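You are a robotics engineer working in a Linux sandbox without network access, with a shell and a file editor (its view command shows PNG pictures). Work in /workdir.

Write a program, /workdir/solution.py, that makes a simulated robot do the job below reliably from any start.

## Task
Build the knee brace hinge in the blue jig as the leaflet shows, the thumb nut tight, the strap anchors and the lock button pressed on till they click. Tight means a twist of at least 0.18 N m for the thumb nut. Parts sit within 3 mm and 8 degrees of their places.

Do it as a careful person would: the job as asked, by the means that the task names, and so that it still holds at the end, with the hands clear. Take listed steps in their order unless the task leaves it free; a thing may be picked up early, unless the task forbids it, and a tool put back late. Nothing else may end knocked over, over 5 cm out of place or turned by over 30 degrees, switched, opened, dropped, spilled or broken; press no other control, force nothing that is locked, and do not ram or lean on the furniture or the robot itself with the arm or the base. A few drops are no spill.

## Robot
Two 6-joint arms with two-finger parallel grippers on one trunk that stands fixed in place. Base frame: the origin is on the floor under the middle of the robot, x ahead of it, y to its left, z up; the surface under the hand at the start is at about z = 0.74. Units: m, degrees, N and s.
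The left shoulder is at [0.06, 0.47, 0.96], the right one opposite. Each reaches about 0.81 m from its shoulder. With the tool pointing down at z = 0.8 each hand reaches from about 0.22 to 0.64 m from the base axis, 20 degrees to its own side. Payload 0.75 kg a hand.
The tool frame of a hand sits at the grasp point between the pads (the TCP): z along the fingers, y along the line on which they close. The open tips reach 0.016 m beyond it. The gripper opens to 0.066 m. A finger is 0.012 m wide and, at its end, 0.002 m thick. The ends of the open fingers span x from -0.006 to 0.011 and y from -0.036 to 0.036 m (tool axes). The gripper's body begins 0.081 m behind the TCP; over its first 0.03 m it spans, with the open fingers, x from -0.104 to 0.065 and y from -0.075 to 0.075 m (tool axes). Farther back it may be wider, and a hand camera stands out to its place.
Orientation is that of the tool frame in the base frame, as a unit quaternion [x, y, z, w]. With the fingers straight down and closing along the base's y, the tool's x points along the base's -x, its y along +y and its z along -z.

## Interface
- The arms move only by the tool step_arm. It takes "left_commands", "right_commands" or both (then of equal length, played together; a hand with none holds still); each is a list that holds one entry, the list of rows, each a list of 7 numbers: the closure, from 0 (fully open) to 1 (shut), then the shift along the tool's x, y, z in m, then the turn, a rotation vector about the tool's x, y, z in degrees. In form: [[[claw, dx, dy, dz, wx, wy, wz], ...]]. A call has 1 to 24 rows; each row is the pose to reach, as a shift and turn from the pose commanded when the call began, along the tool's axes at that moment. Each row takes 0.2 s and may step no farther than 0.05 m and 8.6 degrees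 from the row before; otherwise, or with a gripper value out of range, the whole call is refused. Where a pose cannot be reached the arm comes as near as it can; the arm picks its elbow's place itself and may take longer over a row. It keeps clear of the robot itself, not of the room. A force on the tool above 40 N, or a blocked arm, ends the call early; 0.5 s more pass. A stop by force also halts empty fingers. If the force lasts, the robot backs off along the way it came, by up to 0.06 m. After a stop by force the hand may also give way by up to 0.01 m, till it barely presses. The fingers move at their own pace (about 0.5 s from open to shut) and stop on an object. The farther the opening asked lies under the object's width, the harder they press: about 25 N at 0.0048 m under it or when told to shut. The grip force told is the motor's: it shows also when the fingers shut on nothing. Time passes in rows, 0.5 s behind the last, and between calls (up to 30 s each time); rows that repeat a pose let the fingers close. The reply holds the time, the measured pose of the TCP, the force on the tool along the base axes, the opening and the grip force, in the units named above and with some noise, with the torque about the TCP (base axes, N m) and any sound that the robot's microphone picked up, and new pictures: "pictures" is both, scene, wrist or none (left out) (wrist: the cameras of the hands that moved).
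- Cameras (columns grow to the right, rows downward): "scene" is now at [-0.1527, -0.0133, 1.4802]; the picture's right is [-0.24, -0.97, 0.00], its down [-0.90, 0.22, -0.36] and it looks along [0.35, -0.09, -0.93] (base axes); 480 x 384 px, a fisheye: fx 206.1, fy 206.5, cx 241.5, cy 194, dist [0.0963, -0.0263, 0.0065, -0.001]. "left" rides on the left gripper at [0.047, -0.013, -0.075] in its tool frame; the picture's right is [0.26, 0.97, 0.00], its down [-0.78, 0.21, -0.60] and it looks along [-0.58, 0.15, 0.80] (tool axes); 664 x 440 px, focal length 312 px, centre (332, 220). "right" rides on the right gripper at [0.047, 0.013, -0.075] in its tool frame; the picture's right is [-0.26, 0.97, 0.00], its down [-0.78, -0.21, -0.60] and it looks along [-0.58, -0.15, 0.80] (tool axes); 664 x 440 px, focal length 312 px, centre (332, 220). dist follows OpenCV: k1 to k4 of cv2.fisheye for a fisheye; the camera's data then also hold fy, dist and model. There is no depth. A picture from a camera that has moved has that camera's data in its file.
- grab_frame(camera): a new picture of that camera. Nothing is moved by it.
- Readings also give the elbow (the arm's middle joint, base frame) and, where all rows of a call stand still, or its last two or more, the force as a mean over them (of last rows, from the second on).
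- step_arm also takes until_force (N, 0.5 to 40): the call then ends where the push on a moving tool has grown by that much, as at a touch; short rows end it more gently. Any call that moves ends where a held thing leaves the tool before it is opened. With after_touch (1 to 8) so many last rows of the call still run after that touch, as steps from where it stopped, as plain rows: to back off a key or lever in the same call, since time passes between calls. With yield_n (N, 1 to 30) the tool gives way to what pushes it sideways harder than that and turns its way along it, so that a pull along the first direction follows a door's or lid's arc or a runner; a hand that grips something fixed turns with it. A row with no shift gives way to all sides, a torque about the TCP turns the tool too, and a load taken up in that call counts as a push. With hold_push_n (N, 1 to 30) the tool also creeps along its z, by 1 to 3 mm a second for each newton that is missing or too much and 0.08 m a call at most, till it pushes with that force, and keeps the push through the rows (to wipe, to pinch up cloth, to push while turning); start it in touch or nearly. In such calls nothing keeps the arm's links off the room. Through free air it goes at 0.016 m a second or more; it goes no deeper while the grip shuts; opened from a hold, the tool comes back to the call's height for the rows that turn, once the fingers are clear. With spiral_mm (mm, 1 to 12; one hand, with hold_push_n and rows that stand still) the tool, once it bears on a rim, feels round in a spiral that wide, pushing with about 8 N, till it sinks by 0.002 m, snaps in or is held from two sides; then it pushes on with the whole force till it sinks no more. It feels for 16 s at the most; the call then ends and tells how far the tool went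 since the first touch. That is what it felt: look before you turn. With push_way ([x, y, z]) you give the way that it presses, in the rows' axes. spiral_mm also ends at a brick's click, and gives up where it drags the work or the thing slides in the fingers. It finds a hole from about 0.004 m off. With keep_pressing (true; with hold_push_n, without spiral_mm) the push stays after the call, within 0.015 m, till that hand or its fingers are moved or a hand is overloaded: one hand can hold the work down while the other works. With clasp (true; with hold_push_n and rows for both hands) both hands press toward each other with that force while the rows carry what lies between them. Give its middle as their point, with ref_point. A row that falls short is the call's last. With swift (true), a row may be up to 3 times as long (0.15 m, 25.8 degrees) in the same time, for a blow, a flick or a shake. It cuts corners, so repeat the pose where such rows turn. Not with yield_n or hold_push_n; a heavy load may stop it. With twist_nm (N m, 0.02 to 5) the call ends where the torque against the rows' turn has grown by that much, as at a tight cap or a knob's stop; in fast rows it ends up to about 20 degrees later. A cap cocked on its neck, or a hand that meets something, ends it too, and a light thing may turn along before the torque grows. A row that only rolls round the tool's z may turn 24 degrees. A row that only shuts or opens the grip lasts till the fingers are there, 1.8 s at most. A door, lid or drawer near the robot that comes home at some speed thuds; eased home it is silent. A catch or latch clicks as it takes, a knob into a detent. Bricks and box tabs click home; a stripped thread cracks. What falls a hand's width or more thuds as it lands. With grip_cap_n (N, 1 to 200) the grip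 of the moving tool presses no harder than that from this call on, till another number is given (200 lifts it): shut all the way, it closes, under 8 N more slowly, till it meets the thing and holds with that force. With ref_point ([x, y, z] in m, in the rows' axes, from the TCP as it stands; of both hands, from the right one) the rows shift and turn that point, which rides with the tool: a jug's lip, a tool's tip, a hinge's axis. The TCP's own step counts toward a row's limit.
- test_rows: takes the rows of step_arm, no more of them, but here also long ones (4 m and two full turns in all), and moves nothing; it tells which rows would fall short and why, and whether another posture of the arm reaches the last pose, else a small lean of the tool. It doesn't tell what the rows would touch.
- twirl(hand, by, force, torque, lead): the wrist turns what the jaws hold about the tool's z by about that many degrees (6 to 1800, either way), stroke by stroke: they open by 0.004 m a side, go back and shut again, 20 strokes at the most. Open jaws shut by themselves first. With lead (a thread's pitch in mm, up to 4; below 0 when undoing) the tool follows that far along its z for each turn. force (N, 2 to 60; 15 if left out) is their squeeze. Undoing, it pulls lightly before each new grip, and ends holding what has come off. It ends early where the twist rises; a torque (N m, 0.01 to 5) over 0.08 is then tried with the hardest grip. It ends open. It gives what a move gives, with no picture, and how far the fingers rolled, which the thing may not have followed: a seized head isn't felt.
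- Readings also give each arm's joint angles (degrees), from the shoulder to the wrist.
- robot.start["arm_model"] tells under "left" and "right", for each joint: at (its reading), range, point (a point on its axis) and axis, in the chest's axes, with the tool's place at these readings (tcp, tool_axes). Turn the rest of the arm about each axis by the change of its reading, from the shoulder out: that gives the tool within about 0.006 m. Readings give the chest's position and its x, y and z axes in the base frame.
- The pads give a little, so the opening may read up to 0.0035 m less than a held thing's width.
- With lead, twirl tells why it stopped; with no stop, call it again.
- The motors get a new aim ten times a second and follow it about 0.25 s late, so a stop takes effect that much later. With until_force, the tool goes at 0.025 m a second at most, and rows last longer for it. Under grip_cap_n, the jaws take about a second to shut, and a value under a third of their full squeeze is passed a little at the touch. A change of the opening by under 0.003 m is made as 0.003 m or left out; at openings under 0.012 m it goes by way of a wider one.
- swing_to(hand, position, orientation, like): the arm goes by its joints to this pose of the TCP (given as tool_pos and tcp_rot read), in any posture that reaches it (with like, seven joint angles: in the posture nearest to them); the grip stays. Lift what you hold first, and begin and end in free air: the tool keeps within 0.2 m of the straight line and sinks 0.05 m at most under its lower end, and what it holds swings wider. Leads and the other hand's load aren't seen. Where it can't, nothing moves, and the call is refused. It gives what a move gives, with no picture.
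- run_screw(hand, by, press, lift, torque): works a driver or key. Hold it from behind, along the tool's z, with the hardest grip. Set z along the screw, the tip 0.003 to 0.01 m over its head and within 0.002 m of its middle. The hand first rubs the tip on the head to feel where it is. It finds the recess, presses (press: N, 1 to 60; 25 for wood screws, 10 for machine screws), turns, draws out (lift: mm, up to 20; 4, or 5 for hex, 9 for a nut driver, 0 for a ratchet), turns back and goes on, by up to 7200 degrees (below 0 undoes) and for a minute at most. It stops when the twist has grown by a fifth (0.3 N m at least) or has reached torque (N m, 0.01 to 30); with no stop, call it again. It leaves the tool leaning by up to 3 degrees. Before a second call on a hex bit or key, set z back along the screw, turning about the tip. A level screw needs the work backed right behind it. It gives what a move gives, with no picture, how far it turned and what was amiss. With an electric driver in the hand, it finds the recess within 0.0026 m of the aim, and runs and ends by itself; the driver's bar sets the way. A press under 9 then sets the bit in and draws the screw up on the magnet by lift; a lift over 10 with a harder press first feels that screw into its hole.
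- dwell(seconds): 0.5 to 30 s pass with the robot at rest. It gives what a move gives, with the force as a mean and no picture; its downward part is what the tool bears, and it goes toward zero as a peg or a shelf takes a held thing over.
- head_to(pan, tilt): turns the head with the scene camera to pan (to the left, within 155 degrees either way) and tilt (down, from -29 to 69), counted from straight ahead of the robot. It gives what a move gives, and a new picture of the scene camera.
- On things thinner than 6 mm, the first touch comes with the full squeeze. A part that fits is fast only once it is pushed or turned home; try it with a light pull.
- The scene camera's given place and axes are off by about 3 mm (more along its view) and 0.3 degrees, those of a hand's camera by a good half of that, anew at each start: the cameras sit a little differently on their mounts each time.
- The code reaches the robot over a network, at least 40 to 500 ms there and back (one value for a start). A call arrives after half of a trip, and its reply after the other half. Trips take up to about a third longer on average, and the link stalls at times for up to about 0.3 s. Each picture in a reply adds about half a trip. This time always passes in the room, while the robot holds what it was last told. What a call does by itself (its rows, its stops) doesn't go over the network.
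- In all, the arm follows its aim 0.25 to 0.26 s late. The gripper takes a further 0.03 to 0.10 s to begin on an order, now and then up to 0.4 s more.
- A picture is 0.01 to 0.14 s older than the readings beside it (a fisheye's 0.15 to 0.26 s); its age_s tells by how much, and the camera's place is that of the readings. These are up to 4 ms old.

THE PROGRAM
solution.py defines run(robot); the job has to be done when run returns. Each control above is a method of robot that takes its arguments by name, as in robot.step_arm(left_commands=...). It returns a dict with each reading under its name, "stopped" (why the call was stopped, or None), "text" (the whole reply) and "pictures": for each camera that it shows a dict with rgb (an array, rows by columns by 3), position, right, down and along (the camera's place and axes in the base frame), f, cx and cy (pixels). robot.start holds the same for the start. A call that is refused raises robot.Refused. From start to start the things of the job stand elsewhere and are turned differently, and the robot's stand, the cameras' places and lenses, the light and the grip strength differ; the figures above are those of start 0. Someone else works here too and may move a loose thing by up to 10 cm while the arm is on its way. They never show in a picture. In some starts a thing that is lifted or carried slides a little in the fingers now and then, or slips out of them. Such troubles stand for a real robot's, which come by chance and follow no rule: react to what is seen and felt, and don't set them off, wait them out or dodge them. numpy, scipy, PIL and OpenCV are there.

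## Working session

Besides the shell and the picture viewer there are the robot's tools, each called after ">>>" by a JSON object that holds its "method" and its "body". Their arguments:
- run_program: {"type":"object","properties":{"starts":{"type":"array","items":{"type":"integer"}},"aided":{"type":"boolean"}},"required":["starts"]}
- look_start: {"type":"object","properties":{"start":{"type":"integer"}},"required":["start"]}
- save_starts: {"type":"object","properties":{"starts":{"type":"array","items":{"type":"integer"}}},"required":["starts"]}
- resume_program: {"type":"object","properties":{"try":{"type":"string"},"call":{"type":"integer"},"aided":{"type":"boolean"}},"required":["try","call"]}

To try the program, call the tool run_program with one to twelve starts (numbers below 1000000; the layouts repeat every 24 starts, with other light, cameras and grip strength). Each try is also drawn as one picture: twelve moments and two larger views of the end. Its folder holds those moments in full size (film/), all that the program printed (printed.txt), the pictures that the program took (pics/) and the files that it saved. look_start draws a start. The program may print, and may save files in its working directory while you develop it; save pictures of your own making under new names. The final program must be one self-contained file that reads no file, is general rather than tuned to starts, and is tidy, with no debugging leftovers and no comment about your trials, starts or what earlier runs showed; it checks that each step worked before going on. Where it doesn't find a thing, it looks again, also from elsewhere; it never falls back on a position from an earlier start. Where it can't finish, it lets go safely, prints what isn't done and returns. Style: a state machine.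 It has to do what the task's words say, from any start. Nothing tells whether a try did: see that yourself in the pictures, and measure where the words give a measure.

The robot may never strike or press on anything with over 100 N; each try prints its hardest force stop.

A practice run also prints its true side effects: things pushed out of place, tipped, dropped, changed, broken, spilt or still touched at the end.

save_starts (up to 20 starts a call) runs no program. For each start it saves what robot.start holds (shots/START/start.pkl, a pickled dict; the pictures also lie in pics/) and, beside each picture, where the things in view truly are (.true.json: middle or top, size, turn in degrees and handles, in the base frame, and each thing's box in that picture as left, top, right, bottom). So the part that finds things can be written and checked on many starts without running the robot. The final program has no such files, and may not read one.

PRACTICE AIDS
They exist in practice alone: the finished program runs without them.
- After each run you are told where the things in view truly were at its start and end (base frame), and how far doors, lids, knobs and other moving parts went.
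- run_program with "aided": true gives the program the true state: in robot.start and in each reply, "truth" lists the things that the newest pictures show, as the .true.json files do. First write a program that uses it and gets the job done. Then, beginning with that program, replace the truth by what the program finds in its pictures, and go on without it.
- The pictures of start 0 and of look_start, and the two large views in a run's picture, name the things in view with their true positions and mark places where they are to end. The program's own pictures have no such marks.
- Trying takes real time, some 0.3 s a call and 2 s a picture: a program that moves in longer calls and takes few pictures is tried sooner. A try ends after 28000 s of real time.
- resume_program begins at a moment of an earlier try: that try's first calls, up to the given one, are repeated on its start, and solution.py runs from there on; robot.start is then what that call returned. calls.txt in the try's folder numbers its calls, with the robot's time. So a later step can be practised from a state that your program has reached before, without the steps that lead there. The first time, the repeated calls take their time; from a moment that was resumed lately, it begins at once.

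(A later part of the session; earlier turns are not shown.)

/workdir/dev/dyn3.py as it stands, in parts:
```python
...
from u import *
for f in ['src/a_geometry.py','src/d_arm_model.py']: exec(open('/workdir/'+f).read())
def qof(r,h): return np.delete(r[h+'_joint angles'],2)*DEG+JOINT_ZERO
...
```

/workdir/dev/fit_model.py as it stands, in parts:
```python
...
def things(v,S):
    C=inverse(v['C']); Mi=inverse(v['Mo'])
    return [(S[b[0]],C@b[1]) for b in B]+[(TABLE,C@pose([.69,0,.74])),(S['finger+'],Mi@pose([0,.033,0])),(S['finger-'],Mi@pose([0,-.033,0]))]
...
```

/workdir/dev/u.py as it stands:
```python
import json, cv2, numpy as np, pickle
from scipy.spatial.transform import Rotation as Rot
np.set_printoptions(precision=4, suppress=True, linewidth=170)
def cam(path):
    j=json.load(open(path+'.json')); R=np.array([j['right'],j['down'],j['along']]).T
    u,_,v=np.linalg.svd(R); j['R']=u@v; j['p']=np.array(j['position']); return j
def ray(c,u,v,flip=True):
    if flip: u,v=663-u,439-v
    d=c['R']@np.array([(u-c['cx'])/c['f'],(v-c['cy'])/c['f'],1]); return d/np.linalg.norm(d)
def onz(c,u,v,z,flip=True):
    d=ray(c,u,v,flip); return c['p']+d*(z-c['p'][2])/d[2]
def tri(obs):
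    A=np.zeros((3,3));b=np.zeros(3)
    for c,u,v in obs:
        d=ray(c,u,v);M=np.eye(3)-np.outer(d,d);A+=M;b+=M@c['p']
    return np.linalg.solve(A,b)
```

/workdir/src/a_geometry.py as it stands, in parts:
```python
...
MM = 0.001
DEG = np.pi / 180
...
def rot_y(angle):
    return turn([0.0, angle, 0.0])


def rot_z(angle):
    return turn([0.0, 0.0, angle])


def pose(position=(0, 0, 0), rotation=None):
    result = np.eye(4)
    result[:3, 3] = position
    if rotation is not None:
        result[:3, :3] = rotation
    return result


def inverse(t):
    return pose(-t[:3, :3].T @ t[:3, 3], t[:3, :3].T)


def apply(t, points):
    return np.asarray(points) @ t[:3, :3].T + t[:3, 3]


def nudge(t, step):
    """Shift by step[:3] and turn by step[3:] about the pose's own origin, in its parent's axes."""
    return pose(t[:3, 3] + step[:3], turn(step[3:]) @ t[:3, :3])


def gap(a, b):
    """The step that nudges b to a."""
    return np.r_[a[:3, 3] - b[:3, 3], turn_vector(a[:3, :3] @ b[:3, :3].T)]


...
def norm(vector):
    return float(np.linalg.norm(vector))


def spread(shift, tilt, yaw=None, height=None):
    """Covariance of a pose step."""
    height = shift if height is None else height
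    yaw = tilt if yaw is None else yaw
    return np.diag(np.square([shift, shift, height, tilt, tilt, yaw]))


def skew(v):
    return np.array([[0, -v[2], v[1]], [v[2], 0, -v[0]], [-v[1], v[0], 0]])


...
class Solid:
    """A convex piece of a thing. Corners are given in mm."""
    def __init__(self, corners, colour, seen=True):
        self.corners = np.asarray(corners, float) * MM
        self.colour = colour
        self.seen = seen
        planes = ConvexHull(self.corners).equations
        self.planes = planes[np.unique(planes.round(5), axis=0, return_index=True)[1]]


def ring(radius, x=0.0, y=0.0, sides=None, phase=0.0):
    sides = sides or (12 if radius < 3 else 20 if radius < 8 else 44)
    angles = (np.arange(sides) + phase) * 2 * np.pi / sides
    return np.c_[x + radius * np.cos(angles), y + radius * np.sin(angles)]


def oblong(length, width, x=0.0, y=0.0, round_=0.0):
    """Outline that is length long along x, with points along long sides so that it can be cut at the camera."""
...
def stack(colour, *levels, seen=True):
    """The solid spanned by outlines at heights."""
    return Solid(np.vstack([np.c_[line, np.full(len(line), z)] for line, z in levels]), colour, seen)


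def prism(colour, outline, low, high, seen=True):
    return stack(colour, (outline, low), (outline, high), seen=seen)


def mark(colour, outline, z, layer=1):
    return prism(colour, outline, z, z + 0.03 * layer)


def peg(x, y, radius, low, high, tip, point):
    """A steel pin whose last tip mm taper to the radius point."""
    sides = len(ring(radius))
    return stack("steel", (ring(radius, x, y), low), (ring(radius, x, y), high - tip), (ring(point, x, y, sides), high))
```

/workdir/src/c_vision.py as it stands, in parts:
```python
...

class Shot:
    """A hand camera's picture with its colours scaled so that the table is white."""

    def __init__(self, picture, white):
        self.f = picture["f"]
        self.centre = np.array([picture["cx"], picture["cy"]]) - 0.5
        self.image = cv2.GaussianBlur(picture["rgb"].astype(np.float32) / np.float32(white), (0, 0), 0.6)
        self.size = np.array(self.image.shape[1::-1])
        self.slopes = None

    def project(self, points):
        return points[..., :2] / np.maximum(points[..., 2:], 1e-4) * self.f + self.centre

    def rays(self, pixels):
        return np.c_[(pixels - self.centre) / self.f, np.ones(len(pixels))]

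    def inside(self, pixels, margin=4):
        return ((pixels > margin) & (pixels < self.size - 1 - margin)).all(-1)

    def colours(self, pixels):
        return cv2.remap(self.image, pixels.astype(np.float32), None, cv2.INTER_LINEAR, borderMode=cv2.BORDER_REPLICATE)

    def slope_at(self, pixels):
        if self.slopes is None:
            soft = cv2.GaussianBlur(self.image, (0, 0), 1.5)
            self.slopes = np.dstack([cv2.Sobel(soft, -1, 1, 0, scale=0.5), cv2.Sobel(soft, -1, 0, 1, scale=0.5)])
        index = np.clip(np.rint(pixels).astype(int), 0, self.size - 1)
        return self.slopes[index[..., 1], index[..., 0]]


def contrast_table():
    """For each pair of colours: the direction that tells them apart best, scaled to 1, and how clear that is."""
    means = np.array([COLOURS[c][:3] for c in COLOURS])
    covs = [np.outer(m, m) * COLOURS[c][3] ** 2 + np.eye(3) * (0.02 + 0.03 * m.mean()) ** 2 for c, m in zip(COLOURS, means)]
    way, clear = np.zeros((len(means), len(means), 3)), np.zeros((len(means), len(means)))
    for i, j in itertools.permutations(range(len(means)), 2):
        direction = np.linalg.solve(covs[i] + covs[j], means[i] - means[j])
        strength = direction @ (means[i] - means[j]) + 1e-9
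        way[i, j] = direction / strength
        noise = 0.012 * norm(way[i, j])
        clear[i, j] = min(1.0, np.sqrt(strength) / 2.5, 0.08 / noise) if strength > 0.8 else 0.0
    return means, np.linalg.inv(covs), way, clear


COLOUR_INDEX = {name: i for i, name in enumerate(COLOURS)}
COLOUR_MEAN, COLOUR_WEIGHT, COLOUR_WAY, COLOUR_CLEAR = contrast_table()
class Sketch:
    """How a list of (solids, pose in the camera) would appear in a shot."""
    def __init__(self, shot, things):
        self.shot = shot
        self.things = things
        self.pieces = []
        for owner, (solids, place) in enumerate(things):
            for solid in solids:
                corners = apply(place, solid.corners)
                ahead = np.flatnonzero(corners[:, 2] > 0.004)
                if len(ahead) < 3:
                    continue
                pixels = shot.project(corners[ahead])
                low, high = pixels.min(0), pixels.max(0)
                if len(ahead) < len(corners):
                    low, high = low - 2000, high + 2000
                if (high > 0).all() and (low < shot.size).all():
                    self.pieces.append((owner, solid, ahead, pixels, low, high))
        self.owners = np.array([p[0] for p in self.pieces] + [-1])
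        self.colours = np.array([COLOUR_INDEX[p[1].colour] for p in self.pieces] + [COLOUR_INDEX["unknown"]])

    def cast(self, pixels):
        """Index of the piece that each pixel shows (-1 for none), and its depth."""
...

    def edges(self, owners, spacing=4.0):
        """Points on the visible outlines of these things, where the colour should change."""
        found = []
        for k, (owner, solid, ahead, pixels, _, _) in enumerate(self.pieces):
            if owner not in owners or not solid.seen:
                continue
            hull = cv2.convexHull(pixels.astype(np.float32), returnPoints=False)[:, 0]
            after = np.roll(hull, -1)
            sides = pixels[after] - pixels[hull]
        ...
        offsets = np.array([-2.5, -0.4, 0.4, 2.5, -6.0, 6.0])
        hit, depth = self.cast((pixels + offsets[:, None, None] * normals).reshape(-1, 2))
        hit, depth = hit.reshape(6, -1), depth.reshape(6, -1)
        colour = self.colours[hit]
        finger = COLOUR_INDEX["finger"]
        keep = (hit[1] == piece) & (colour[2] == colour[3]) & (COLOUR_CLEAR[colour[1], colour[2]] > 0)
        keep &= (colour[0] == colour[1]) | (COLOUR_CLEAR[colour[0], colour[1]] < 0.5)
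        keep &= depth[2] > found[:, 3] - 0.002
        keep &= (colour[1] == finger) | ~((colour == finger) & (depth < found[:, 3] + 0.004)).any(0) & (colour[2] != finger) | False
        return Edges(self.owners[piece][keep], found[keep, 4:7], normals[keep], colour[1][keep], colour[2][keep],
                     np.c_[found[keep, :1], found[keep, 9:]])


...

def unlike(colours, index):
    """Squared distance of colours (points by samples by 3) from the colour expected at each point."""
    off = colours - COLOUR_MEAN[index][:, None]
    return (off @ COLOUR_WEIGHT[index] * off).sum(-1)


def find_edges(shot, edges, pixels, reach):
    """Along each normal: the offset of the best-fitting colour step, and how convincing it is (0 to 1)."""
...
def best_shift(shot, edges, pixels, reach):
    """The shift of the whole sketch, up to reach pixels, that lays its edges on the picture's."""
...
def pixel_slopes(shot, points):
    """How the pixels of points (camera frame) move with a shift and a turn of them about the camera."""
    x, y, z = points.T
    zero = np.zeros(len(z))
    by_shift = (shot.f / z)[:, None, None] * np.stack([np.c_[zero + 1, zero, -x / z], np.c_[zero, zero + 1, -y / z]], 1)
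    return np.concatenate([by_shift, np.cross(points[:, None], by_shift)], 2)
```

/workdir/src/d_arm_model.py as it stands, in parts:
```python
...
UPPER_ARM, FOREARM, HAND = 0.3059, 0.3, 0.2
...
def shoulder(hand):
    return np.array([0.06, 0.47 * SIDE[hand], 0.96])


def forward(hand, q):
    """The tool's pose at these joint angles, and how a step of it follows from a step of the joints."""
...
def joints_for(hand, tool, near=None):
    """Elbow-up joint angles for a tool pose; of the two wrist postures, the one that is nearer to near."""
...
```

View /tmp/m1.png

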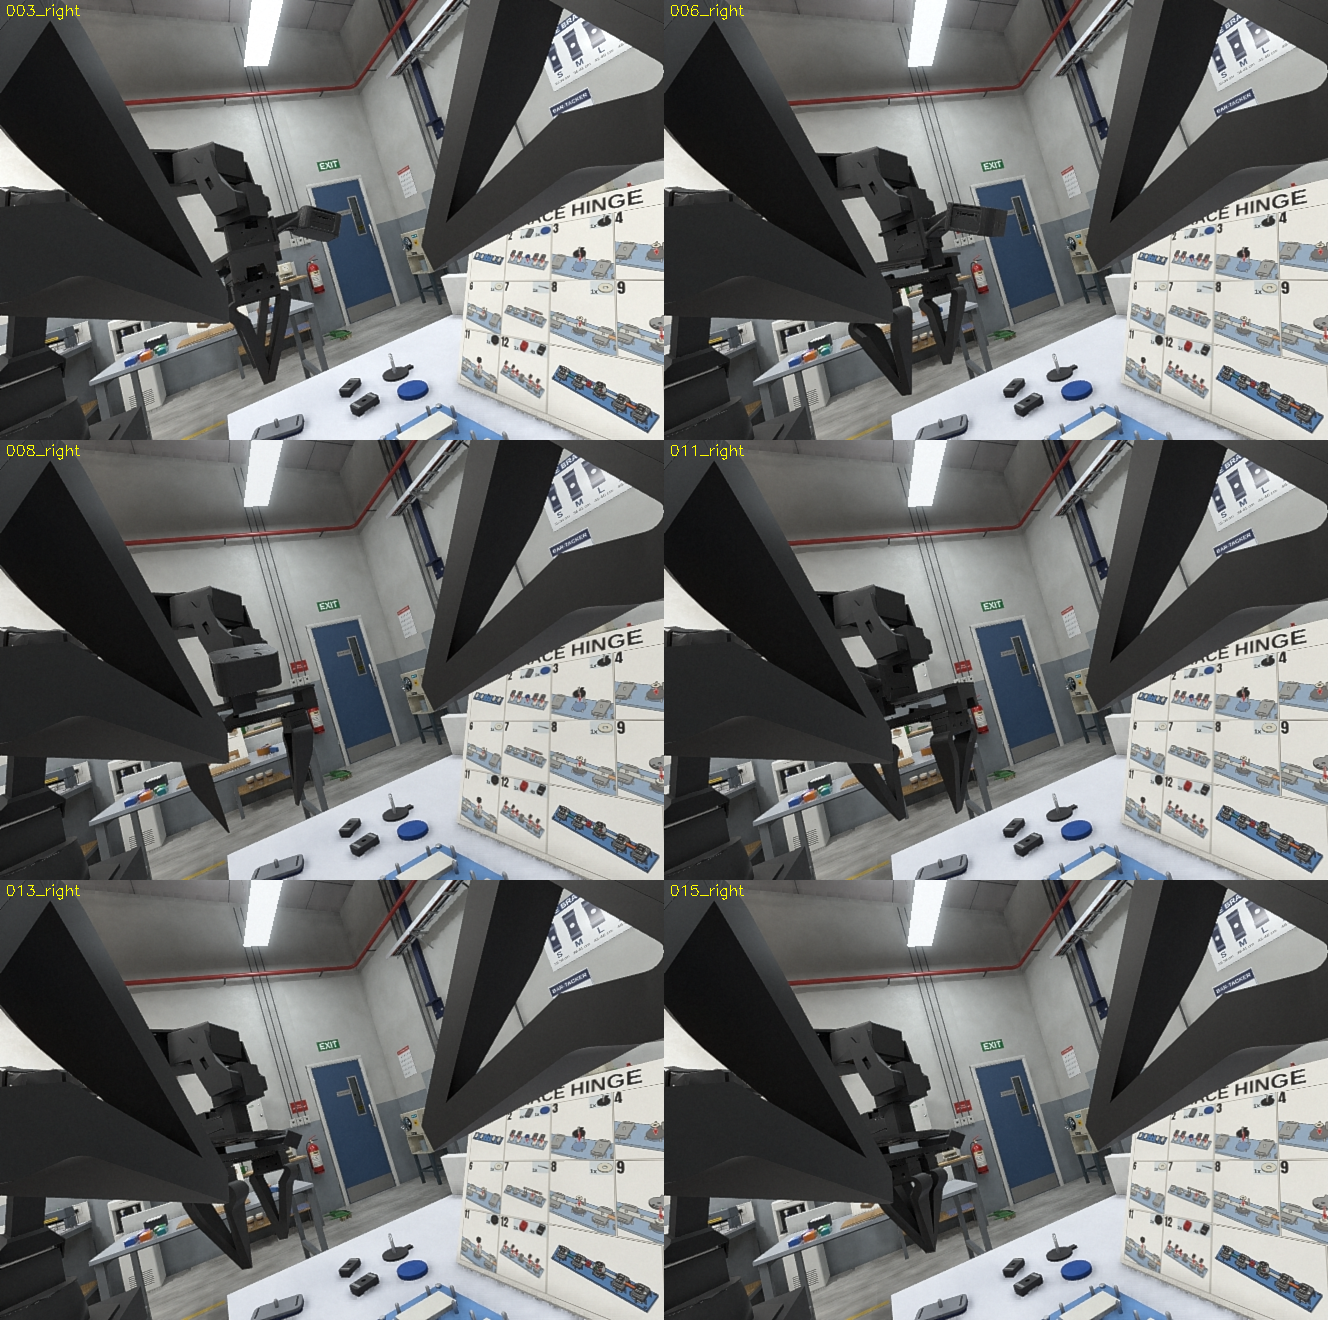

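```bash
cd /workdir; rm src/b_colours.py; cp src/c_vision.py /tmp/c_vision_old.py
cat > src/b_models.py <<'E'


# ---------------------------------------------------------------- what the things look like (mm)

# Colour of each surface as a share of the table's (red, green, blue), and how much its brightness varies.
COLOURS = {
    "unknown": (0.6, 0.6, 0.6, 3.0), "table": (0.95, 0.95, 0.95, 0.12), "finger": (0.17, 0.17, 0.16, 0.5),
    "blue": (0.48, 0.7, 0.92, 0.15), "block": (1.05, 1.05, 0.95, 0.1), "block side": (0.7, 0.7, 0.65, 0.25),
    "steel": (0.62, 0.64, 0.66, 0.35), "wood": (0.8, 0.6, 0.35, 0.25), "navy": (0.14, 0.3, 0.68, 0.25),
    "black": (0.24, 0.24, 0.23, 0.25), "nylon": (1.1, 1.1, 1.0, 0.1), "bore": (0.55, 0.55, 0.5, 0.35),
    "alu": (0.95, 0.97, 0.95, 0.15), "hole": (0.35, 0.3, 0.25, 0.5), "teal": (0.35, 0.8, 0.8, 0.2),
    "orange": (1.1, 0.65, 0.35, 0.2), "grey": (0.75, 0.77, 0.77, 0.12), "grey side": (0.5, 0.5, 0.5, 0.25),
    "red": (0.85, 0.22, 0.2, 0.25), "green": (0.25, 0.65, 0.3, 0.25), "foam": (0.12, 0.14, 0.28, 0.3),
    "shell": (0.6, 0.62, 0.64, 0.18), "slot": (0.25, 0.25, 0.25, 0.3), "brass": (0.55, 0.38, 0.1, 0.35),
    "dark": (0.08, 0.07, 0.07, 0.5), "strip": (0.65, 0.65, 0.62, 0.4), "dark red": (0.35, 0.08, 0.07, 0.4),
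}
SIGNS = list(itertools.product((1, -1), repeat=2))
NESTS = ((195, 19), (105, 19), (-95, 26), (-175, 26))
WASHER_PEGS = ((28.5, -80), (28.5, -20), (-28.5, -20))
PIN_HOLES = {"green pin": (-18.6, 10.75), "red pin": (-18.6, -10.75)}


def jig_solids():
    solids = [prism("blue", oblong(121.6, 458, 0, 10), 0, 12.2)]
    for y, top in NESTS:
        outline = oblong(80, 37.8, 0, y)
        solids += [prism("block side", outline, 12.2, top), mark("block", outline, top)]
        pins = [(51.2, 0), (-51.2, 0)] + [(28 * s, 28.5 * t) for s, t in SIGNS]
        solids += [peg(a, y + b, 2.8, 12.2, top + 9, 2, 1.9) for a, b in pins]
    solids += [peg(38.1, 10.6 * s, 2.8, 12.2, 55.6, 2, 1.9) for s in (1, -1)]
    solids += [peg(23.15 * s, 23.15 * t, 2.8, 12.2, 28.5, 2, 1.9) for s, t in SIGNS]
    return solids + [prism("steel", ring(3.9, 51.8 * s, 10 + 221 * t), 12.2, 16.7) for s, t in SIGNS]


def tray_solids():
    solids = [prism("wood", oblong(110, 519.4, 1.5, 9.8), 0, 7.3), prism("wood", oblong(20, 62, -28.5, -102, 3), 7.3, 22)]
    solids += [prism("wood", oblong(94.5, 7, 0, y), 7.3, 18) for y in (110, 235)]
    for x, y in WASHER_PEGS + ((-4.8, -200),):
        solids += [prism("wood", ring(6, x, y), 7.3, 18), prism("steel", ring(3, x, y), 18, 23.3, seen=False)]
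    return solids


def tabbed(colour, radius, width, low, high):
    return [prism(colour, ring(radius), low, high), prism(colour, oblong(24, width, 32), low, high)]


def bar_solids(end, holes, label):
    outline = np.vstack([ring(10.85, 0, end - 10.85 * np.sign(end)), oblong(21.7, abs(end) - 10.85, 0, (end - 10.85 * np.sign(end)) / 2)])
    return [prism("alu", outline, 0, 4), prism("alu", ring(13.7), 0, 4.01), mark("hole", ring(4.5), 4),
            *[mark("hole", ring(4.75, 0, y), 4) for y in holes], mark(label, oblong(15.7, 39.7, 0, sum(holes) / 2), 4)]


def plate_solids():
    holes = [ring(3.45, *hole) for hole in (*PIN_HOLES.values(), (-21.5, 0))] + [ring(4.45)]
    return tabbed("grey side", 29, 14.1, 0, 8) + tabbed("grey", 29, 14.1, 8, 8.03) + [mark("hole", hole, 8, 2) for hole in holes]


def pin_solids(colour):
    head = stack(colour, (ring(5.1), 24.9), (ring(5.85), 25.7), (ring(5.85), 34.2), (ring(5.1), 35))
    return [head, prism("steel", ring(3.1), 0, 24.9)]


def cuff_solids():
    outline = oblong(94.7, 49.5, round_=12)
    return [prism("foam", outline, 0, 5.6), prism("shell", outline, 5.6, 11.5), peg(0, 0, 4.05, 11.5, 26, 2.9, 1.6),
            *[mark("slot", oblong(4, 34, x), 11.5) for x in (38, -38)]]


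def nut_solids():
    return [prism("black", ring(17.8, sides=12), 12, 24), prism("brass", ring(8.6, sides=24), 0, 12), mark("dark", ring(4.1), 24)]


def button_solids():
    return [prism("red", oblong(33.2, 21.3, round_=4), 4, 15), prism("red", oblong(29, 15.7), 0, 4), mark("dark red", ring(4.5), 15)]


def anchor_solids():
    return [prism("black", oblong(51.2, 27.4, round_=3.3), 3.5, 15), prism("black", oblong(49.8, 21.6), 0, 3.5),
            mark("dark", ring(4.5), 15), *[mark("strip", oblong(5.4, 22.2, x), 15) for x in (18.6, -18.6)]]


def finger_solids(side):
    """One finger of the shut gripper, in the tool's frame."""
    blade = [[x, y, 16] for x in (8.8, -1.07) for y in (-0.24, 1.27)]
    blade += [[-26.3, 6.5, -57], [-26.3, 26, -57], [19.3, 5, -35], [19.3, 22.6, -35], [20, 6.5, -57], [20, 26, -57]]
    root = [[x, y, z] for x, z in ring(9, 19, -49) for y in (5, 28)] + list(itertools.product((-27, 21), (6, 30), (-57, -81)))
    return [Solid(np.multiply(blade, [1, side, 1]), "finger"), Solid(np.multiply(root, [1, side, 1]), "finger", seen=False)]


FINGERS = {side: finger_solids(side) for side in (1, -1)}
PALM = [prism("finger", oblong(50, 150, -2), -111, -81, seen=False), prism("finger", oblong(64, 64), -200, -111, seen=False),
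        prism("finger", oblong(80, 50, -64), -150, -95, seen=False)]
LENS = [prism("finger", oblong(40, 60, 45), -105, -75, seen=False)]
TABLE = [prism("table", oblong(700, 1300), -20, 0, seen=False)]

# period: the turn in degrees after which a thing looks the same (0: round). grips: where the fingertips may take it,
# each as (direction of the hand in degrees, place along y, height, width between the fingers).
Kind = namedtuple("Kind", "solids period grips")
KINDS = {
    "jig": Kind(jig_solids(), 360, []),
    "tray": Kind(tray_solids(), 360, []),
    "cuff": Kind(cuff_solids(), 180, [(0, 0, 8.5, 50)]),
    "pad": Kind([prism("navy", ring(28.3), 0, 10)], 0, [(0, 0, 8.5, 57)]),
    "hub": Kind(tabbed("black", 28.7, 13.4, 0, 5.6) + [peg(0, 0, 3.9, 5.6, 46, 2, 3.1)], 360,
                [(way, 0, 36, 8) for way in range(-90, 91, 6)]),
    "washer": Kind([prism("nylon", ring(13), 0, 3), mark("bore", ring(4.5), 3)], 0, [(0, 0, 1.5, 26)]),
    "thigh bar": Kind(bar_solids(221.3, (105, 195), "teal") + [peg(0, 55, 4, 4, 13, 2.4, 2.1)], 360,
                      [(-90, y, 2, 22) for y in range(105, 166, 10)]),
    "calf bar": Kind(bar_solids(-198.7, (-95, -175), "orange"), 360, [(90, -y, 2, 22) for y in range(95, 166, 10)]),
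    "plate": Kind(plate_solids(), 360, [(way, 0, 4.5, 58) for way in range(-60, 61, 6)]),
    "green pin": Kind(pin_solids("green"), 0, [(0, 0, 31, 12)]),
    "red pin": Kind(pin_solids("red"), 0, [(0, 0, 31, 12)]),
    "nut": Kind(nut_solids(), 30, [(15, 0, 20, 35)]),
    "button": Kind(button_solids(), 180, [(0, 0, 10, 22), (90, 0, 10, 34)]),
    "anchor": Kind(anchor_solids(), 180, [(0, 0, 10, 28), (90, 0, 10, 52)]),
}
TRAY_PLACES = [("washer", *at, 18) for at in WASHER_PEGS] + [
    ("plate", -4.8, -200, 18), ("green pin", -28.5, -80.8, 8), ("red pin", -28.5, -122.8, 8),
    ("thigh bar", 28.8, 45, 18), ("calf bar", -26.2, 250, 18)]
E
sed -i 's/ & (colour\[2\] != finger) | False/ \& (colour[2] != finger)/' src/c_vision.py
python3 - <<'E'
import pickle,numpy as np
d=pickle.load(open('/workdir/shots/3/start.pkl','rb'))
p=d['pictures']['left']; print({k:v for k,v in p.items() if k!='rgb'}); print([k for k in d])
import json; print(open('/workdir/shots/3/pics/000_left.true.json').read()[:600])
log=pickle.load(open('/workdir/runs/006_start0/log.pkl','rb'))
for t,r in log[:6]: print(t,[k for k in r],{h:{k:v for k,v in p.items() if k!='rgb'} for h,p in r['pictures'].items()})
E
```

```text
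{'position': array([0.3062, 0.212 , 1.1235]), 'right': array([-0.2512,  0.9678,  0.0167]), 'down': array([0.7857, 0.1938, 0.5875]), 'along': array([ 0.5654,  0.1607, -0.809 ]), 'f': 312.5, 'cx': 332.0, 'cy': 220.0, 'age_s': 0.076}
['stopped', 'text', 't', 'left_tool_pos', 'left_tcp_rot', 'left_force', 'left_ft_torque', 'left_opening', 'left_gripper_force', 'left_joint angles', 'left_elbow', 'right_tool_pos', 'right_tcp_rot', 'right_force', 'right_ft_torque', 'right_opening', 'right_gripper_force', 'right_joint angles', 'right_elbow', 'chest position', 'chest axes', 'head pan, tilt', 'pictures', 'arm_model']
{"time_s": 0.0, "things": [{"name": "round knee pad", "centre": [0.646, 0.34, 0.745], "size": [0.058, 0.058, 0.01], "yaw": -89.0, "tilt": 0, "foot_top_z": [0.74, 0.75], "box": [327, 239, 362, 268]}, {"name": "hinge hub", "centre": [0.699, 0.429, 0.763], "size": [0.058, 0.073, 0.046], "yaw": -84.0, "tilt": 0, "foot_top_z": [0.74, 0.786], "box": [369, 266, 401, 299]}, {"name": "nylon washer", "centre": [0.454, -0.035, 0.759], "size": [0.026, 0.026, 0.003], "yaw": -94.0, "tilt": 0, "foot_top_z": [0.758, 0.761], "box": [35, 68, 66, 96]}, {"name": "long thigh bar", "centre": [0.467, 0.134, 0.764], 
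 ['stopped', 'text', 't', 'left_tool_pos', 'left_tcp_rot', 'left_force', 'left_ft_torque', 'left_opening', 'left_gripper_force', 'left_joint angles', 'left_elbow', 'right_tool_pos', 'right_tcp_rot', 'right_force', 'right_ft_torque', 'right_opening', 'right_gripper_force', 'right_joint angles', 'right_elbow', "right joints allow a turn about the tool's z of", 'chest position', 'chest axes', 'head pan, tilt', 'truth', 'pictures'] {}
 ['stopped', 'text', 't', 'left_tool_pos', 'left_tcp_rot', 'left_force', 'left_ft_torque', 'left_opening', 'left_gripper_force', 'left_joint angles', 'left_elbow', 'right_tool_pos', 'right_tcp_rot', 'right_force', 'right_ft_torque', 'right_opening', 'right_gripper_force', 'right_joint angles', 'right_elbow', "left joints allow a turn about the tool's z of", 'chest position', 'chest axes', 'head pan, tilt', 'truth', 'pictures'] {}
 ['stopped', 'text', 't', 'left_tool_pos', 'left_tcp_rot', 'left_force', 'left_ft_torque', 'left_opening', 'left_gripper_force', 'left_joint angles', 'left_elbow', 'right_tool_pos', 'right_tcp_rot', 'right_force', 'right_ft_torque', 'right_opening', 'right_gripper_force', 'right_joint angles', 'right_elbow', "right joints allow a turn about the tool's z of", 'chest position', 'chest axes', 'head pan, tilt', 'truth', 'pictures'] {'right': {'position': array([ 0.3714, -0.2044,  1.0269]), 'right': array([-0.9319,  0.2941,  0.2125]), 'down': array([ 0.1787, -0.1373,  0.9743]), 'along': array([0.3157, 0.9459, 0.0755]), 'f': 312.5, 'cx': 332.0, 'cy': 220.0, 'age_s': 0.04}}
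 ['stopped', 'text', 't', 'left_tool_pos', 'left_tcp_rot', 'left_force', 'left_ft_torque', 'left_opening', 'left_gripper_force', 'left_joint angles', 'left_elbow', 'right_tool_pos', 'right_tcp_rot', 'right_force', 'right_ft_torque', 'right_opening', 'right_gripper_force', 'right_joint angles', 'right_elbow', "left joints allow a turn about the tool's z of", 'chest position', 'chest axes', 'head pan, tilt', 'truth', 'pictures'] {}
g ['stopped', 'text', 'taken', 'truth', 'pictures'] {'right': {'position': array([ 0.3716, -0.2044,  1.0268]), 'right': array([-0.9318,  0.2941,  0.2128]), 'down': array([ 0.1788, -0.138 ,  0.9742]), 'along': array([0.3158, 0.9458, 0.0761]), 'f': 312.5, 'cx': 332.0, 'cy': 220.0, 'age_s': 0.022}}
 ['stopped', 'text', 't', 'left_tool_pos', 'left_tcp_rot', 'left_force', 'left_ft_torque', 'left_opening', 'left_gripper_force', 'left_joint angles', 'left_elbow', 'right_tool_pos', 'right_tcp_rot', 'right_force', 'right_ft_torque', 'right_opening', 'right_gripper_force', 'right_joint angles', 'right_elbow', "left joints allow a turn about the tool's z of", 'chest position', 'chest axes', 'head pan, tilt', 'truth', 'pictures'] {}
```

```bash
cd /workdir; python3 - <<'E'
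exec(open('dev/u.py').read())
def white_of(rgb):
    im=rgb[::4,::4].reshape(-1,3).astype(float); m=im.mean(1)
    n=im[(im.max(1)-im.min(1)<0.2*m)&(m>0.75*np.percentile(m,97))]
    n=n[n[:,2]/n[:,0]>=np.percentile(n[:,2]/n[:,0],40)]
    return np.median(n,0)
log=pickle.load(open('runs/006_start0/log.pkl','rb'))
for h in ('left','right'):
    print(h,[white_of(r['pictures'][h]['rgb']).astype(int).tolist() for t,r in log if h in r['pictures']])
for s in range(20):
    d=pickle.load(open(f'shots/{s}/start.pkl','rb')); print(s,[white_of(d['pictures'][h]['rgb']).astype(int).tolist() for h in ('left','right')],end=' ')
E
```

```text
left [[233, 239, 250], [232, 238, 248], [209, 215, 225], [211, 217, 229], [214, 221, 234], [209, 215, 227], [210, 216, 228], [227, 233, 245], [222, 228, 241], [221, 227, 239], [204, 210, 224], [220, 225, 238], [226, 233, 245], [229, 234, 247], [227, 232, 241], [229, 233, 243], [233, 239, 251], [227, 233, 246], [223, 229, 241], [210, 215, 227]]
right [[215, 221, 227], [206, 212, 217], [198, 203, 209], [203, 208, 213], [203, 208, 213], [205, 211, 216], [218, 223, 233], [199, 204, 214], [217, 221, 230], [211, 216, 224], [199, 204, 214], [191, 196, 205], [223, 229, 240], [202, 207, 217], [214, 220, 230], [194, 199, 206], [205, 210, 218], [222, 228, 239], [201, 208, 219], [193, 199, 208], [199, 205, 217], [200, 206, 215], [214, 221, 231]]
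0 [[224, 229, 241], [201, 206, 214]] 1 [[216, 223, 234], [242, 231, 228]] 2 [[212, 215, 225], [204, 208, 218]] 3 [[196, 215, 234], [212, 232, 251]] 4 [[204, 209, 213], [211, 213, 214]] 5 [[210, 213, 223], [198, 206, 217]] 6 [[210, 208, 202], [175, 181, 184]] 7 [[217, 222, 235], [190, 193, 202]] 8 [[199, 198, 202], [193, 190, 194]] 9 [[195, 206, 225], [196, 209, 230]] 10 [[226, 229, 238], [249, 251, 254]] 11 [[204, 211, 220], [219, 224, 232]] 12 [[205, 217, 230], [220, 240, 254]] 13 [[230, 230, 238], [220, 227, 242]] 14 [[178, 188, 211], [254, 255, 255]] 15 [[233, 241, 252], [214, 214, 221]] 16 [[193, 199, 209], [203, 206, 210]] 17 [[214, 222, 230], [211, 212, 219]] 18 [[221, 223, 220], [246, 240, 234]] 19 [[206, 208, 218], [170, 171, 176]] 
```

```bash
cd /workdir; python3 - <<'E'
import re
s=open('src/a_geometry.py').read()
s=s.replace('''def skew(v):
    return np.array([[0, -v[2], v[1]], [v[2], 0, -v[0]], [-v[1], v[0], 0]])
''','''def lever(arm):
    """Takes a step about one point to the same step about a point that lies arm away."""
    result = np.eye(6)
    result[:3, 3:] = np.cross(np.eye(3), -np.asarray(arm, float))
    return result


def both_halves(rotation):
    """Takes a step into other axes."""
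    return np.kron(np.eye(2), rotation)
''')
s=s.replace('''        planes = ConvexHull(self.corners).equations
        self.planes = planes[np.unique(planes.round(5), axis=0, return_index=True)[1]]
''','''        hull = ConvexHull(self.corners)
        self.planes = hull.equations[np.unique(hull.equations.round(5), axis=0, return_index=True)[1]]
        self.triangles = self.corners[hull.simplices]

    def skin(self, spacing):
        """Points all over its surface."""
        points = []
        for triangle in self.triangles:
            count = int(np.linalg.norm(triangle - np.roll(triangle, 1, 0), axis=1).max() / spacing * 1.5) + 1
            shares = np.array([(i, j, count - i - j) for i in range(count + 1) for j in range(count + 1 - i)]) / count
            points.append(shares @ triangle)
        points = np.vstack(points)
        return np.vstack([self.corners, points[np.unique(np.rint(points / spacing), axis=0, return_index=True)[1]]])
''')
s+='''

def fill_hull(image, pixels, value):
    hull = cv2.convexHull(np.clip(pixels * 16, -1e6, 1e6).round().astype(np.int32))
    cv2.fillConvexPoly(image, hull, value, shift=4)


def grown(image, cells):
    return cv2.dilate(image, cv2.getStructuringElement(cv2.MORPH_ELLIPSE, (2 * cells + 1, 2 * cells + 1)))
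'''
open('src/a_geometry.py','w').write(s)
s=open('src/b_models.py').read()
a=s.index('    blade = [[x, y, 16]'); b=s.index('FINGERS =')
s=s[:a]+'''    tip = [[x, y, 16] for x in (8.8, -1.07) for y in (-0.24, 1.27)]
    middle = [[-18, 4.28, -33], [-18, 17.87, -33], [18.89, 4.79, -33], [18.89, 21.77, -33]]
    back = list(itertools.product((-27, 21), (6, 27), (-57,)))
    knuckle = [[x, y, z] for x, z in ring(9, 19, -49) for y in (5, 28)]
    root = list(itertools.product((-27, 21), (6, 30), (-81,)))
    pieces = (tip + middle, middle + back, back + knuckle + root)
    return [Solid(np.multiply(piece, [1, side, 1]), "finger", seen=piece is pieces[0]) for piece in pieces]


'''+s[b:]
s=s.replace('ring(28.3), 0, 10)], 0, [(0, 0, 8.5, 57)]','ring(28.5), 0, 10)], 0, [(0, 0, 8.5, 58)]')
open('src/b_models.py','w').write(s)

s=open('src/c_vision.py').read()
s=s.replace('''class Shot:
    """A hand camera's picture with its colours scaled so that the table is white."""

    def __init__(self, picture, white):
''','''def table_white(rgb):
    """The colour of the table: the bluer ones among the brightest greys."""
    colours = rgb[::4, ::4].reshape(-1, 3) + 1.0
    level = colours.mean(1)
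    greys = colours[np.ptp(colours, axis=1) < 0.25 * level]
    greys = greys[greys.mean(1) > 0.75 * np.percentile(greys.mean(1), 97)] if len(greys) else colours
    blueness = greys[:, 2] / greys[:, 0]
    return np.median(greys[blueness >= np.percentile(blueness, 40)], 0)


class Shot:
    """A hand camera's picture with its colours scaled so that the table is white."""

    def __init__(self, picture, white):
''')
s=s.replace('''        self.slopes = None

''','''        self.slopes = None
        self.likenesses = {}

''',1)
s=s.replace('''    def slope_at(self, pixels):''','''    def likeness(self, colour):
        """For every second pixel, how well it has this colour (0 to 1)."""
        if colour not in self.likenesses:
            off = self.image[::2, ::2] - COLOUR_MEAN[colour]
            self.likenesses[colour] = 1 / (1 + np.square((off @ COLOUR_WEIGHT[colour] * off).sum(-1) / 10))
        return self.likenesses[colour]

    def slope_at(self, pixels):''')
a=s.index('    def edges(self, owners'); b=s.index('def unlike(')
s=s[:a]+'''    def edges(self, spacing=4.0):
        """Points on the visible outlines of the first thing, where the colour should change."""
        found = [np.zeros((0, 6))]
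        place = self.things[0][1]
        for k, (owner, solid, ahead, pixels, _, _) in enumerate(self.pieces):
            if owner > 0 or not solid.seen:
                continue
            hull = cv2.convexHull(pixels.astype(np.float32), returnPoints=False)[:, 0]
            after = np.roll(hull, -1)
            sides = pixels[after] - pixels[hull]
            lengths = np.linalg.norm(sides, axis=1) + 1e-9
            useful = np.minimum(lengths, 700)
            ends = np.cumsum(useful)
            at = np.arange(spacing / 2, ends[-1], spacing if ends[-1] < 700 else 2 * spacing)
            side = np.searchsorted(ends, at)
            part = 1 - (ends[side] - at) / useful[side]
            first, second = ahead[hull[side]], ahead[after[side]]
            depths = apply(place, solid.corners)[:, 2]
            part = part * depths[first] / (part * depths[first] + (1 - part) * depths[second])
            points = solid.corners[first] * (1 - part[:, None]) + solid.corners[second] * part[:, None]
            normals = (sides / lengths[:, None])[side][:, ::-1] * [1, -1]
            found.append(np.c_[np.full(len(at), k), points, normals])
        found = np.vstack(found)
        found = found[self.shot.inside(self.shot.project(apply(place, found[:, 1:4])))]
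        piece, points, normals = found[:, 0].astype(int), apply(place, found[:, 1:4]), found[:, 4:]
        offsets = np.array([-2.5, -0.4, 0.4, 2.5, -6.0, 6.0])
        hit, depth = self.cast((self.shot.project(points) + offsets[:, None, None] * normals).reshape(-1, 2))
        hit, depth = hit.reshape(6, -1), depth.reshape(6, -1)
        colour = self.colours[hit]
        finger = colour == COLOUR_INDEX["finger"]
        keep = (hit[1] == piece) & (colour[2] == colour[3]) & (COLOUR_CLEAR[colour[1], colour[2]] > 0)
        keep &= (colour[0] == colour[1]) | (COLOUR_CLEAR[colour[0], colour[1]] < 0.5)
        keep &= depth[2] > points[:, 2] - 0.002
        keep &= finger[1] | ~(finger[2] | (finger & (depth < points[:, 2] + 0.004)).any(0))
        return Edges(found[keep, 1:4], normals[keep], colour[1][keep], colour[2][keep])


Edges = namedtuple("Edges", "point normal inner outer")


'''+s[b:]
s=s.replace("        self.owners = np.array([p[0] for p in self.pieces] + [-1])\n","")
s=s.replace("    strength = direction @ (means[i] - means[j]) + 1e-9","    strength = direction @ (means[i] - means[j]) + 1e-9")
s+='''

# place: the thing's pose in the camera. A step d from there costs d' weight d / 2 - pull' d.
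# support: the share of its edges that the picture bears out. count: how many of those there are.
Fit = namedtuple("Fit", "place weight pull support count")


def fit_thing(shot, solids, start, prior, others, carried=()):
    """Lay a thing's edges on the picture, from the pose start with covariance prior. Carried things move with it."""
    place, stiffness = start, np.linalg.inv(prior)
    edges, reach = None, None
    for stage, narrowing in enumerate((None, 1.0, 0.8, 0.55, 0.35, 0.2)):
        if stage in (0, 4) or norm(gap(place, sketched)[:3]) > 0.002 or norm(gap(place, sketched)[3:]) > 0.03:
            sketched = place
            edges = Sketch(shot, [(solids, place)] + [(s, place @ p) for s, p in carried] + others).edges()
        if len(edges.point) < 10:
            return Fit(place, np.zeros((6, 6)), np.zeros(6), 0.0, 0.0)
        points = apply(place, edges.point)
        pixels = shot.project(points)
        slopes = pixel_slopes(shot, points) @ lever(-place[:3, 3])
        if stage == 0:
            mean = slopes.mean(0)
            doubt = mean @ prior @ mean.T
            reach = min(11.0, 3 * np.sqrt(np.einsum("ndi,ij,ndj->", slopes, prior, slopes) / len(pixels) / 2))
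            if np.trace(doubt) > 8:
                shift = best_shift(shot, edges, pixels, min(70, 2.2 * np.sqrt(np.trace(doubt))))
                place = nudge(place, prior @ mean.T @ np.linalg.solve(doubt + np.eye(2), shift))
                off_mean = slopes - mean
                reach = min(reach, 4 + 2.5 * np.sqrt(np.einsum("ndi,ij,ndj->", off_mean, prior, off_mean) / len(pixels) / 2))
            continue
        now = max(2.5, reach * narrowing)
        offset, quality = find_edges(shot, edges, pixels, now)
        per_mm = shot.f * MM / points[:, 2]
        clear = COLOUR_CLEAR[edges.inner, edges.outer]
        noise = np.hypot(0.25 * now, 0.2 * per_mm)
        weights = quality * clear / (noise ** 2 + offset ** 2)
        rows = np.c_[np.einsum("nd,ndk->nk", edges.normal, slopes), np.hypot(0.25, 0.1 * per_mm)]
        weight, pull = rows.T @ (rows * weights[:, None]), rows.T @ (weights * offset)
        swelling = weight[:6, 6] / (weight[6, 6] + 1)
        weight, pull = weight[:6, :6] - np.outer(swelling, weight[6, :6]), pull[:6] - swelling * pull[6]
        step = np.linalg.solve(weight + stiffness, pull + stiffness @ gap(start, place))
        place, pull = nudge(place, step), pull - weight @ step
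    good = clear @ ((quality > 0.25) & (np.abs(offset - rows[:, :6] @ step) < 0.9 + 0.25 * per_mm))
    size = np.ptp(edges.point, axis=0).max() + 0.005
    softer = np.linalg.inv(np.eye(6) + weight @ spread(0.1 * MM, 0.15 * MM / size))
    return Fit(place, softer @ weight, softer @ pull, good / (clear.sum() + 2), good)


# ---------------------------------------------------------------- finding things

class Pattern:
    """Points on a thing's top with their colours, and points just beside it."""

    def __init__(self, solids):
        corners = np.vstack([solid.corners for solid in solids])
        cell = max(0.7 * MM, np.ptp(corners, axis=0).max() / 250)
        origin = corners[:, :2].min(0) - 14 * cell
        owner = np.zeros((np.ptp(corners[:, :2], axis=0) / cell + 29).astype(int)[::-1], np.uint8)
        solids = sorted(solids, key=lambda solid: solid.corners[:, 2].max())
        for k, solid in enumerate(solids):
            fill_hull(owner, (solid.corners[:, :2] - origin) / cell, k + 1)
        tops = np.array([0] + [solid.corners[:, 2].max() for solid in solids])
        colours = np.array([0] + [COLOUR_INDEX[solid.colour] for solid in solids])

        def some(mask, count):
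            cells = np.argwhere(mask)
            cells = cells[np.random.default_rng(0).permutation(len(cells))[:count]]
            return cells[:, ::-1] * cell + origin, owner[tuple(cells.T)]

        inner, which = some((owner > 0) & (grown(owner, 2) == 255 - grown(255 - owner, 2)), 70)
        self.inner, self.colours = np.c_[inner, tops[which]], colours[which]
        self.main = np.bincount(self.colours).argmax()
        beside = some((grown(owner, 8) > 0) & (grown(owner, 4) == 0), 40)[0]
        self.beside = [np.c_[beside, np.full(len(beside), z)] for z in (0, np.median(self.inner[:, 2]))]


def spot(shot, camera, hidden, pattern, places, yaws):
    """Of upright poses at these places and yaws, the best-looking ones that lie apart, as (score, pose)."""
    view = inverse(camera)

    def sample(points, colour):
        pixels = shot.project(points)
        index = np.clip(pixels / 2, 0, np.array(hidden.shape[::-1]) - 1).astype(int)
        unseen = hidden[index[..., 1], index[..., 0]] | ~shot.inside(pixels, 1) | (points[..., 2] < 0.02)
        return np.where(unseen, 0.25, shot.likeness(colour)[index[..., 1], index[..., 0]])

    centres = apply(view, places)
    probes = pattern.inner[pattern.colours == pattern.main][:12] @ view[:3, :3].T
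    likely = sample(centres[:, None] + probes, pattern.main).mean(1) > 0.33
    places, centres = places[likely], centres[likely]
    scores = np.zeros((len(places), len(yaws)))
    for k, yaw in enumerate(yaws):
        axes = (view[:3, :3] @ rot_z(yaw)).T
        for colour in np.unique(pattern.colours):
            scores[:, k] += sample(centres[:, None] + pattern.inner[pattern.colours == colour] @ axes, colour).sum(1)
        spill = np.minimum(*[sample(centres[:, None] + points @ axes, pattern.main) for points in pattern.beside])
        scores[:, k] = scores[:, k] / len(pattern.inner) - spill.mean(1)
    found = []
    while len(found) < 5 and scores.size and scores.max() > 0.3:
        at, k = np.unravel_index(scores.argmax(), scores.shape)
        found.append((scores[at, k], pose(places[at], rot_z(yaws[k]))))
        scores[np.linalg.norm(places - places[at], axis=1) < 0.022] = 0
    return found
'''
open('src/c_vision.py','w').write(s)
E
cat >> src/d_arm_model.py <<'E'


def weight_torques(hand, q):
    """About what the arm's own weight asks of each joint."""
    tool, slopes = forward(hand, q)
    torques = slopes.T @ lever(-0.11 * tool[:3, 2]).T @ [0, 0, -9.0, 0, 0, 0]
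    return torques + np.array([0, 3.8 * np.sin(q[1]), 0, 0, 0, 0]) + np.array([0, 1.4, 1.4, 0, 0, 0]) * np.sin(q[1] + q[2])


def leaning(heading, tilt):
    """The tool's orientation with the fingers leaning toward heading by tilt, and closing level."""
    return rot_z(heading) @ rot_y(-tilt) @ np.diag([-1.0, 1.0, -1.0])


def heading_to(hand, point):
    return np.arctan2(point[1] - shoulder(hand)[1], point[0] - shoulder(hand)[0])


def stretch(hand, tool):
    """How far the wrist would be from the shoulder."""
    return norm(tool[:3, 3] - HAND * tool[:3, 2] - shoulder(hand))
E
cat > src/e_belief.py <<'E'


# ---------------------------------------------------------------- where everything is believed to be

class Belief:
    """One Kalman filter over the arms' reading errors, the cameras' mounts and the poses of all things."""

    def __init__(self):
        self.cov = np.zeros((0, 0))
        self.members = []

    def enrol(self, member, cov):
        first = len(self.cov)
        self.cov = np.pad(self.cov, (0, len(cov)))
        self.cov[first:, first:] = cov
        self.members.append(member)
        return slice(first, len(self.cov))

    def restart(self, rows, cov):
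        self.cov[rows] = 0
        self.cov[:, rows] = 0
        self.cov[rows, rows] = cov

    def relation(self, frame, thing):
        """The thing's pose in a frame, and how a step of that follows from the unknowns."""
        outer, inner = frame.world(), thing.world()
        slopes = thing.slopes(inner[:3, 3]) - frame.slopes(inner[:3, 3])
        return inverse(outer) @ inner, both_halves(outer[:3, :3].T) @ slopes

    def expect(self, frame, thing):
        place, slopes = self.relation(frame, thing)
        return place, slopes @ self.cov @ slopes.T

    def surprise(self, camera, thing, fit):
        """Squared distance, in standard deviations, of a fit from what was expected."""
        place, cov = self.expect(camera, thing)
        pull = fit.pull + fit.weight @ gap(fit.place, place)
        step = cov @ np.linalg.solve(np.eye(6) + fit.weight @ cov, pull)
        return step @ np.linalg.solve(cov, step)

    def absorb(self, camera, thing, fit):
        total = np.zeros(len(self.cov))
        for _ in range(2):
            place, slopes = self.relation(camera, thing)
            gain = self.cov @ slopes.T @ np.linalg.inv(np.eye(6) + fit.weight @ slopes @ self.cov @ slopes.T)
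            step = gain @ (fit.pull + fit.weight @ (gap(fit.place, place) + slopes @ total)) - total
            for member in self.members:
                member.correct(step[member.rows])
            total += step
        self.cov = self.cov - gain @ fit.weight @ slopes @ self.cov
        self.cov = (self.cov + self.cov.T) / 2


class Frame:
    """A pose that rides with a parent, or stands in the base frame."""

    def __init__(self, belief, parent, local, cov):
        self.belief, self.parent, self.local = belief, parent, local
        self.rows = belief.enrol(self, cov)

    def outer(self):
        return self.parent.world() if self.parent else np.eye(4)

    def world(self):
        return self.outer() @ self.local

    def slopes(self, point):
        result = self.parent.slopes(point) if self.parent else np.zeros((6, len(self.belief.cov)))
        result[:, self.rows] = lever(point - self.world()[:3, 3]) @ both_halves(self.outer()[:3, :3])
        return result

    def correct(self, step):
        self.local = nudge(self.local, step)

    def loosen(self, cov):
        self.belief.cov[self.rows, self.rows] += cov


class Thing(Frame):
    """play is the covariance of how it may have moved unseen."""

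    def __init__(self, belief, name, parent, local, cov, play):
        super().__init__(belief, parent, local, cov)
        self.name, self.kind, self.play = name, KINDS[name], play
        self.lost = False

    def hand_over(self, parent, local, cov, play):
        self.parent, self.local, self.play, self.lost = parent, local, play, False
        self.belief.restart(self.rows, cov)


class Tool:
    """The true pose of a hand, from the joint angles that go with its reading.

    The errors are: each joint's zero, the give of four joints under the arm's weight, the place of the arm's base,
    that of the hand on the wrist, and a rest that is forgotten as the hand moves on.
    """

    REST = spread(0.5 * MM, 0.14 * DEG)

    def __init__(self, belief, hand, q):
        self.belief, self.hand, self.q = belief, hand, q
        sizes = np.r_[np.array([0.7, 1.0, 1.5, 2.5, 2.0, 2.0]) * DEG, np.array([0.05, 0.1, 0.5, 0.5]) * DEG,
                      [1 * MM] * 3, [0.15 * DEG] * 3, [1 * MM] * 3, [0.4 * DEG] * 3, np.sqrt(np.diag(self.REST))]
        self.errors = np.zeros(len(sizes))
        self.rows = belief.enrol(self, np.diag(sizes ** 2))
        self.cached = None

    def model(self, q):
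        """The true pose at these joint angles, and how a step of it follows from the errors."""
        tool, joints = forward(self.hand, q + self.errors[:6])
        load = (weight_torques(self.hand, q) - [0, 8.5, 3.8, 0, 0, 0])[1:5]
        slopes = np.c_[joints, joints[:, 1:5] * load, lever(tool[:3, 3] - shoulder(self.hand)), both_halves(tool[:3, :3]), np.eye(6)]
        return nudge(tool, slopes[:, 6:] @ self.errors[6:]), slopes

    def joints(self, tool, near=None):
        """The joint angles that would be read with the hand truly at this pose."""
        aim = tool
        for _ in range(3):
            q = joints_for(self.hand, aim, None if near is None else near + self.errors[:6]) - self.errors[:6]
            aim = nudge(tool, -self.model(q)[1][:, 6:] @ self.errors[6:])
        return q

    def world(self):
        self.cached = self.cached or self.model(self.q)
        return self.cached[0]

    def slopes(self, point):
        result = np.zeros((6, len(self.belief.cov)))
        result[:, self.rows] = lever(point - self.world()[:3, 3]) @ self.cached[1]
        return result

    def correct(self, step):
        self.errors = self.errors + step
        self.cached = None

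    def follow(self, q):
        moved = gap(forward(self.hand, q)[0], forward(self.hand, self.q)[0])
        self.q, self.cached = q, None
        self.forget(np.exp(-norm(moved[:3]) / 0.06 - norm(moved[3:]) / 0.5 - 0.01))

    def forget(self, keep):
        rest = slice(self.rows.stop - 6, self.rows.stop)
        self.errors[-6:] *= keep
        self.belief.cov[rest] *= keep
        self.belief.cov[:, rest] *= keep
        self.belief.cov[rest, rest] += (1 - keep ** 2) * self.REST
        self.cached = None
E
python3 - <<'E'
import numpy as np
v=np.array([1.,2,3]);w=np.array([.3,-.2,.5]); print(np.cross(np.eye(3),-v)@w, np.cross(w,v))
E
```

```text
[-1.6 -0.4  0.8] [-1.6 -0.4  0.8]
```

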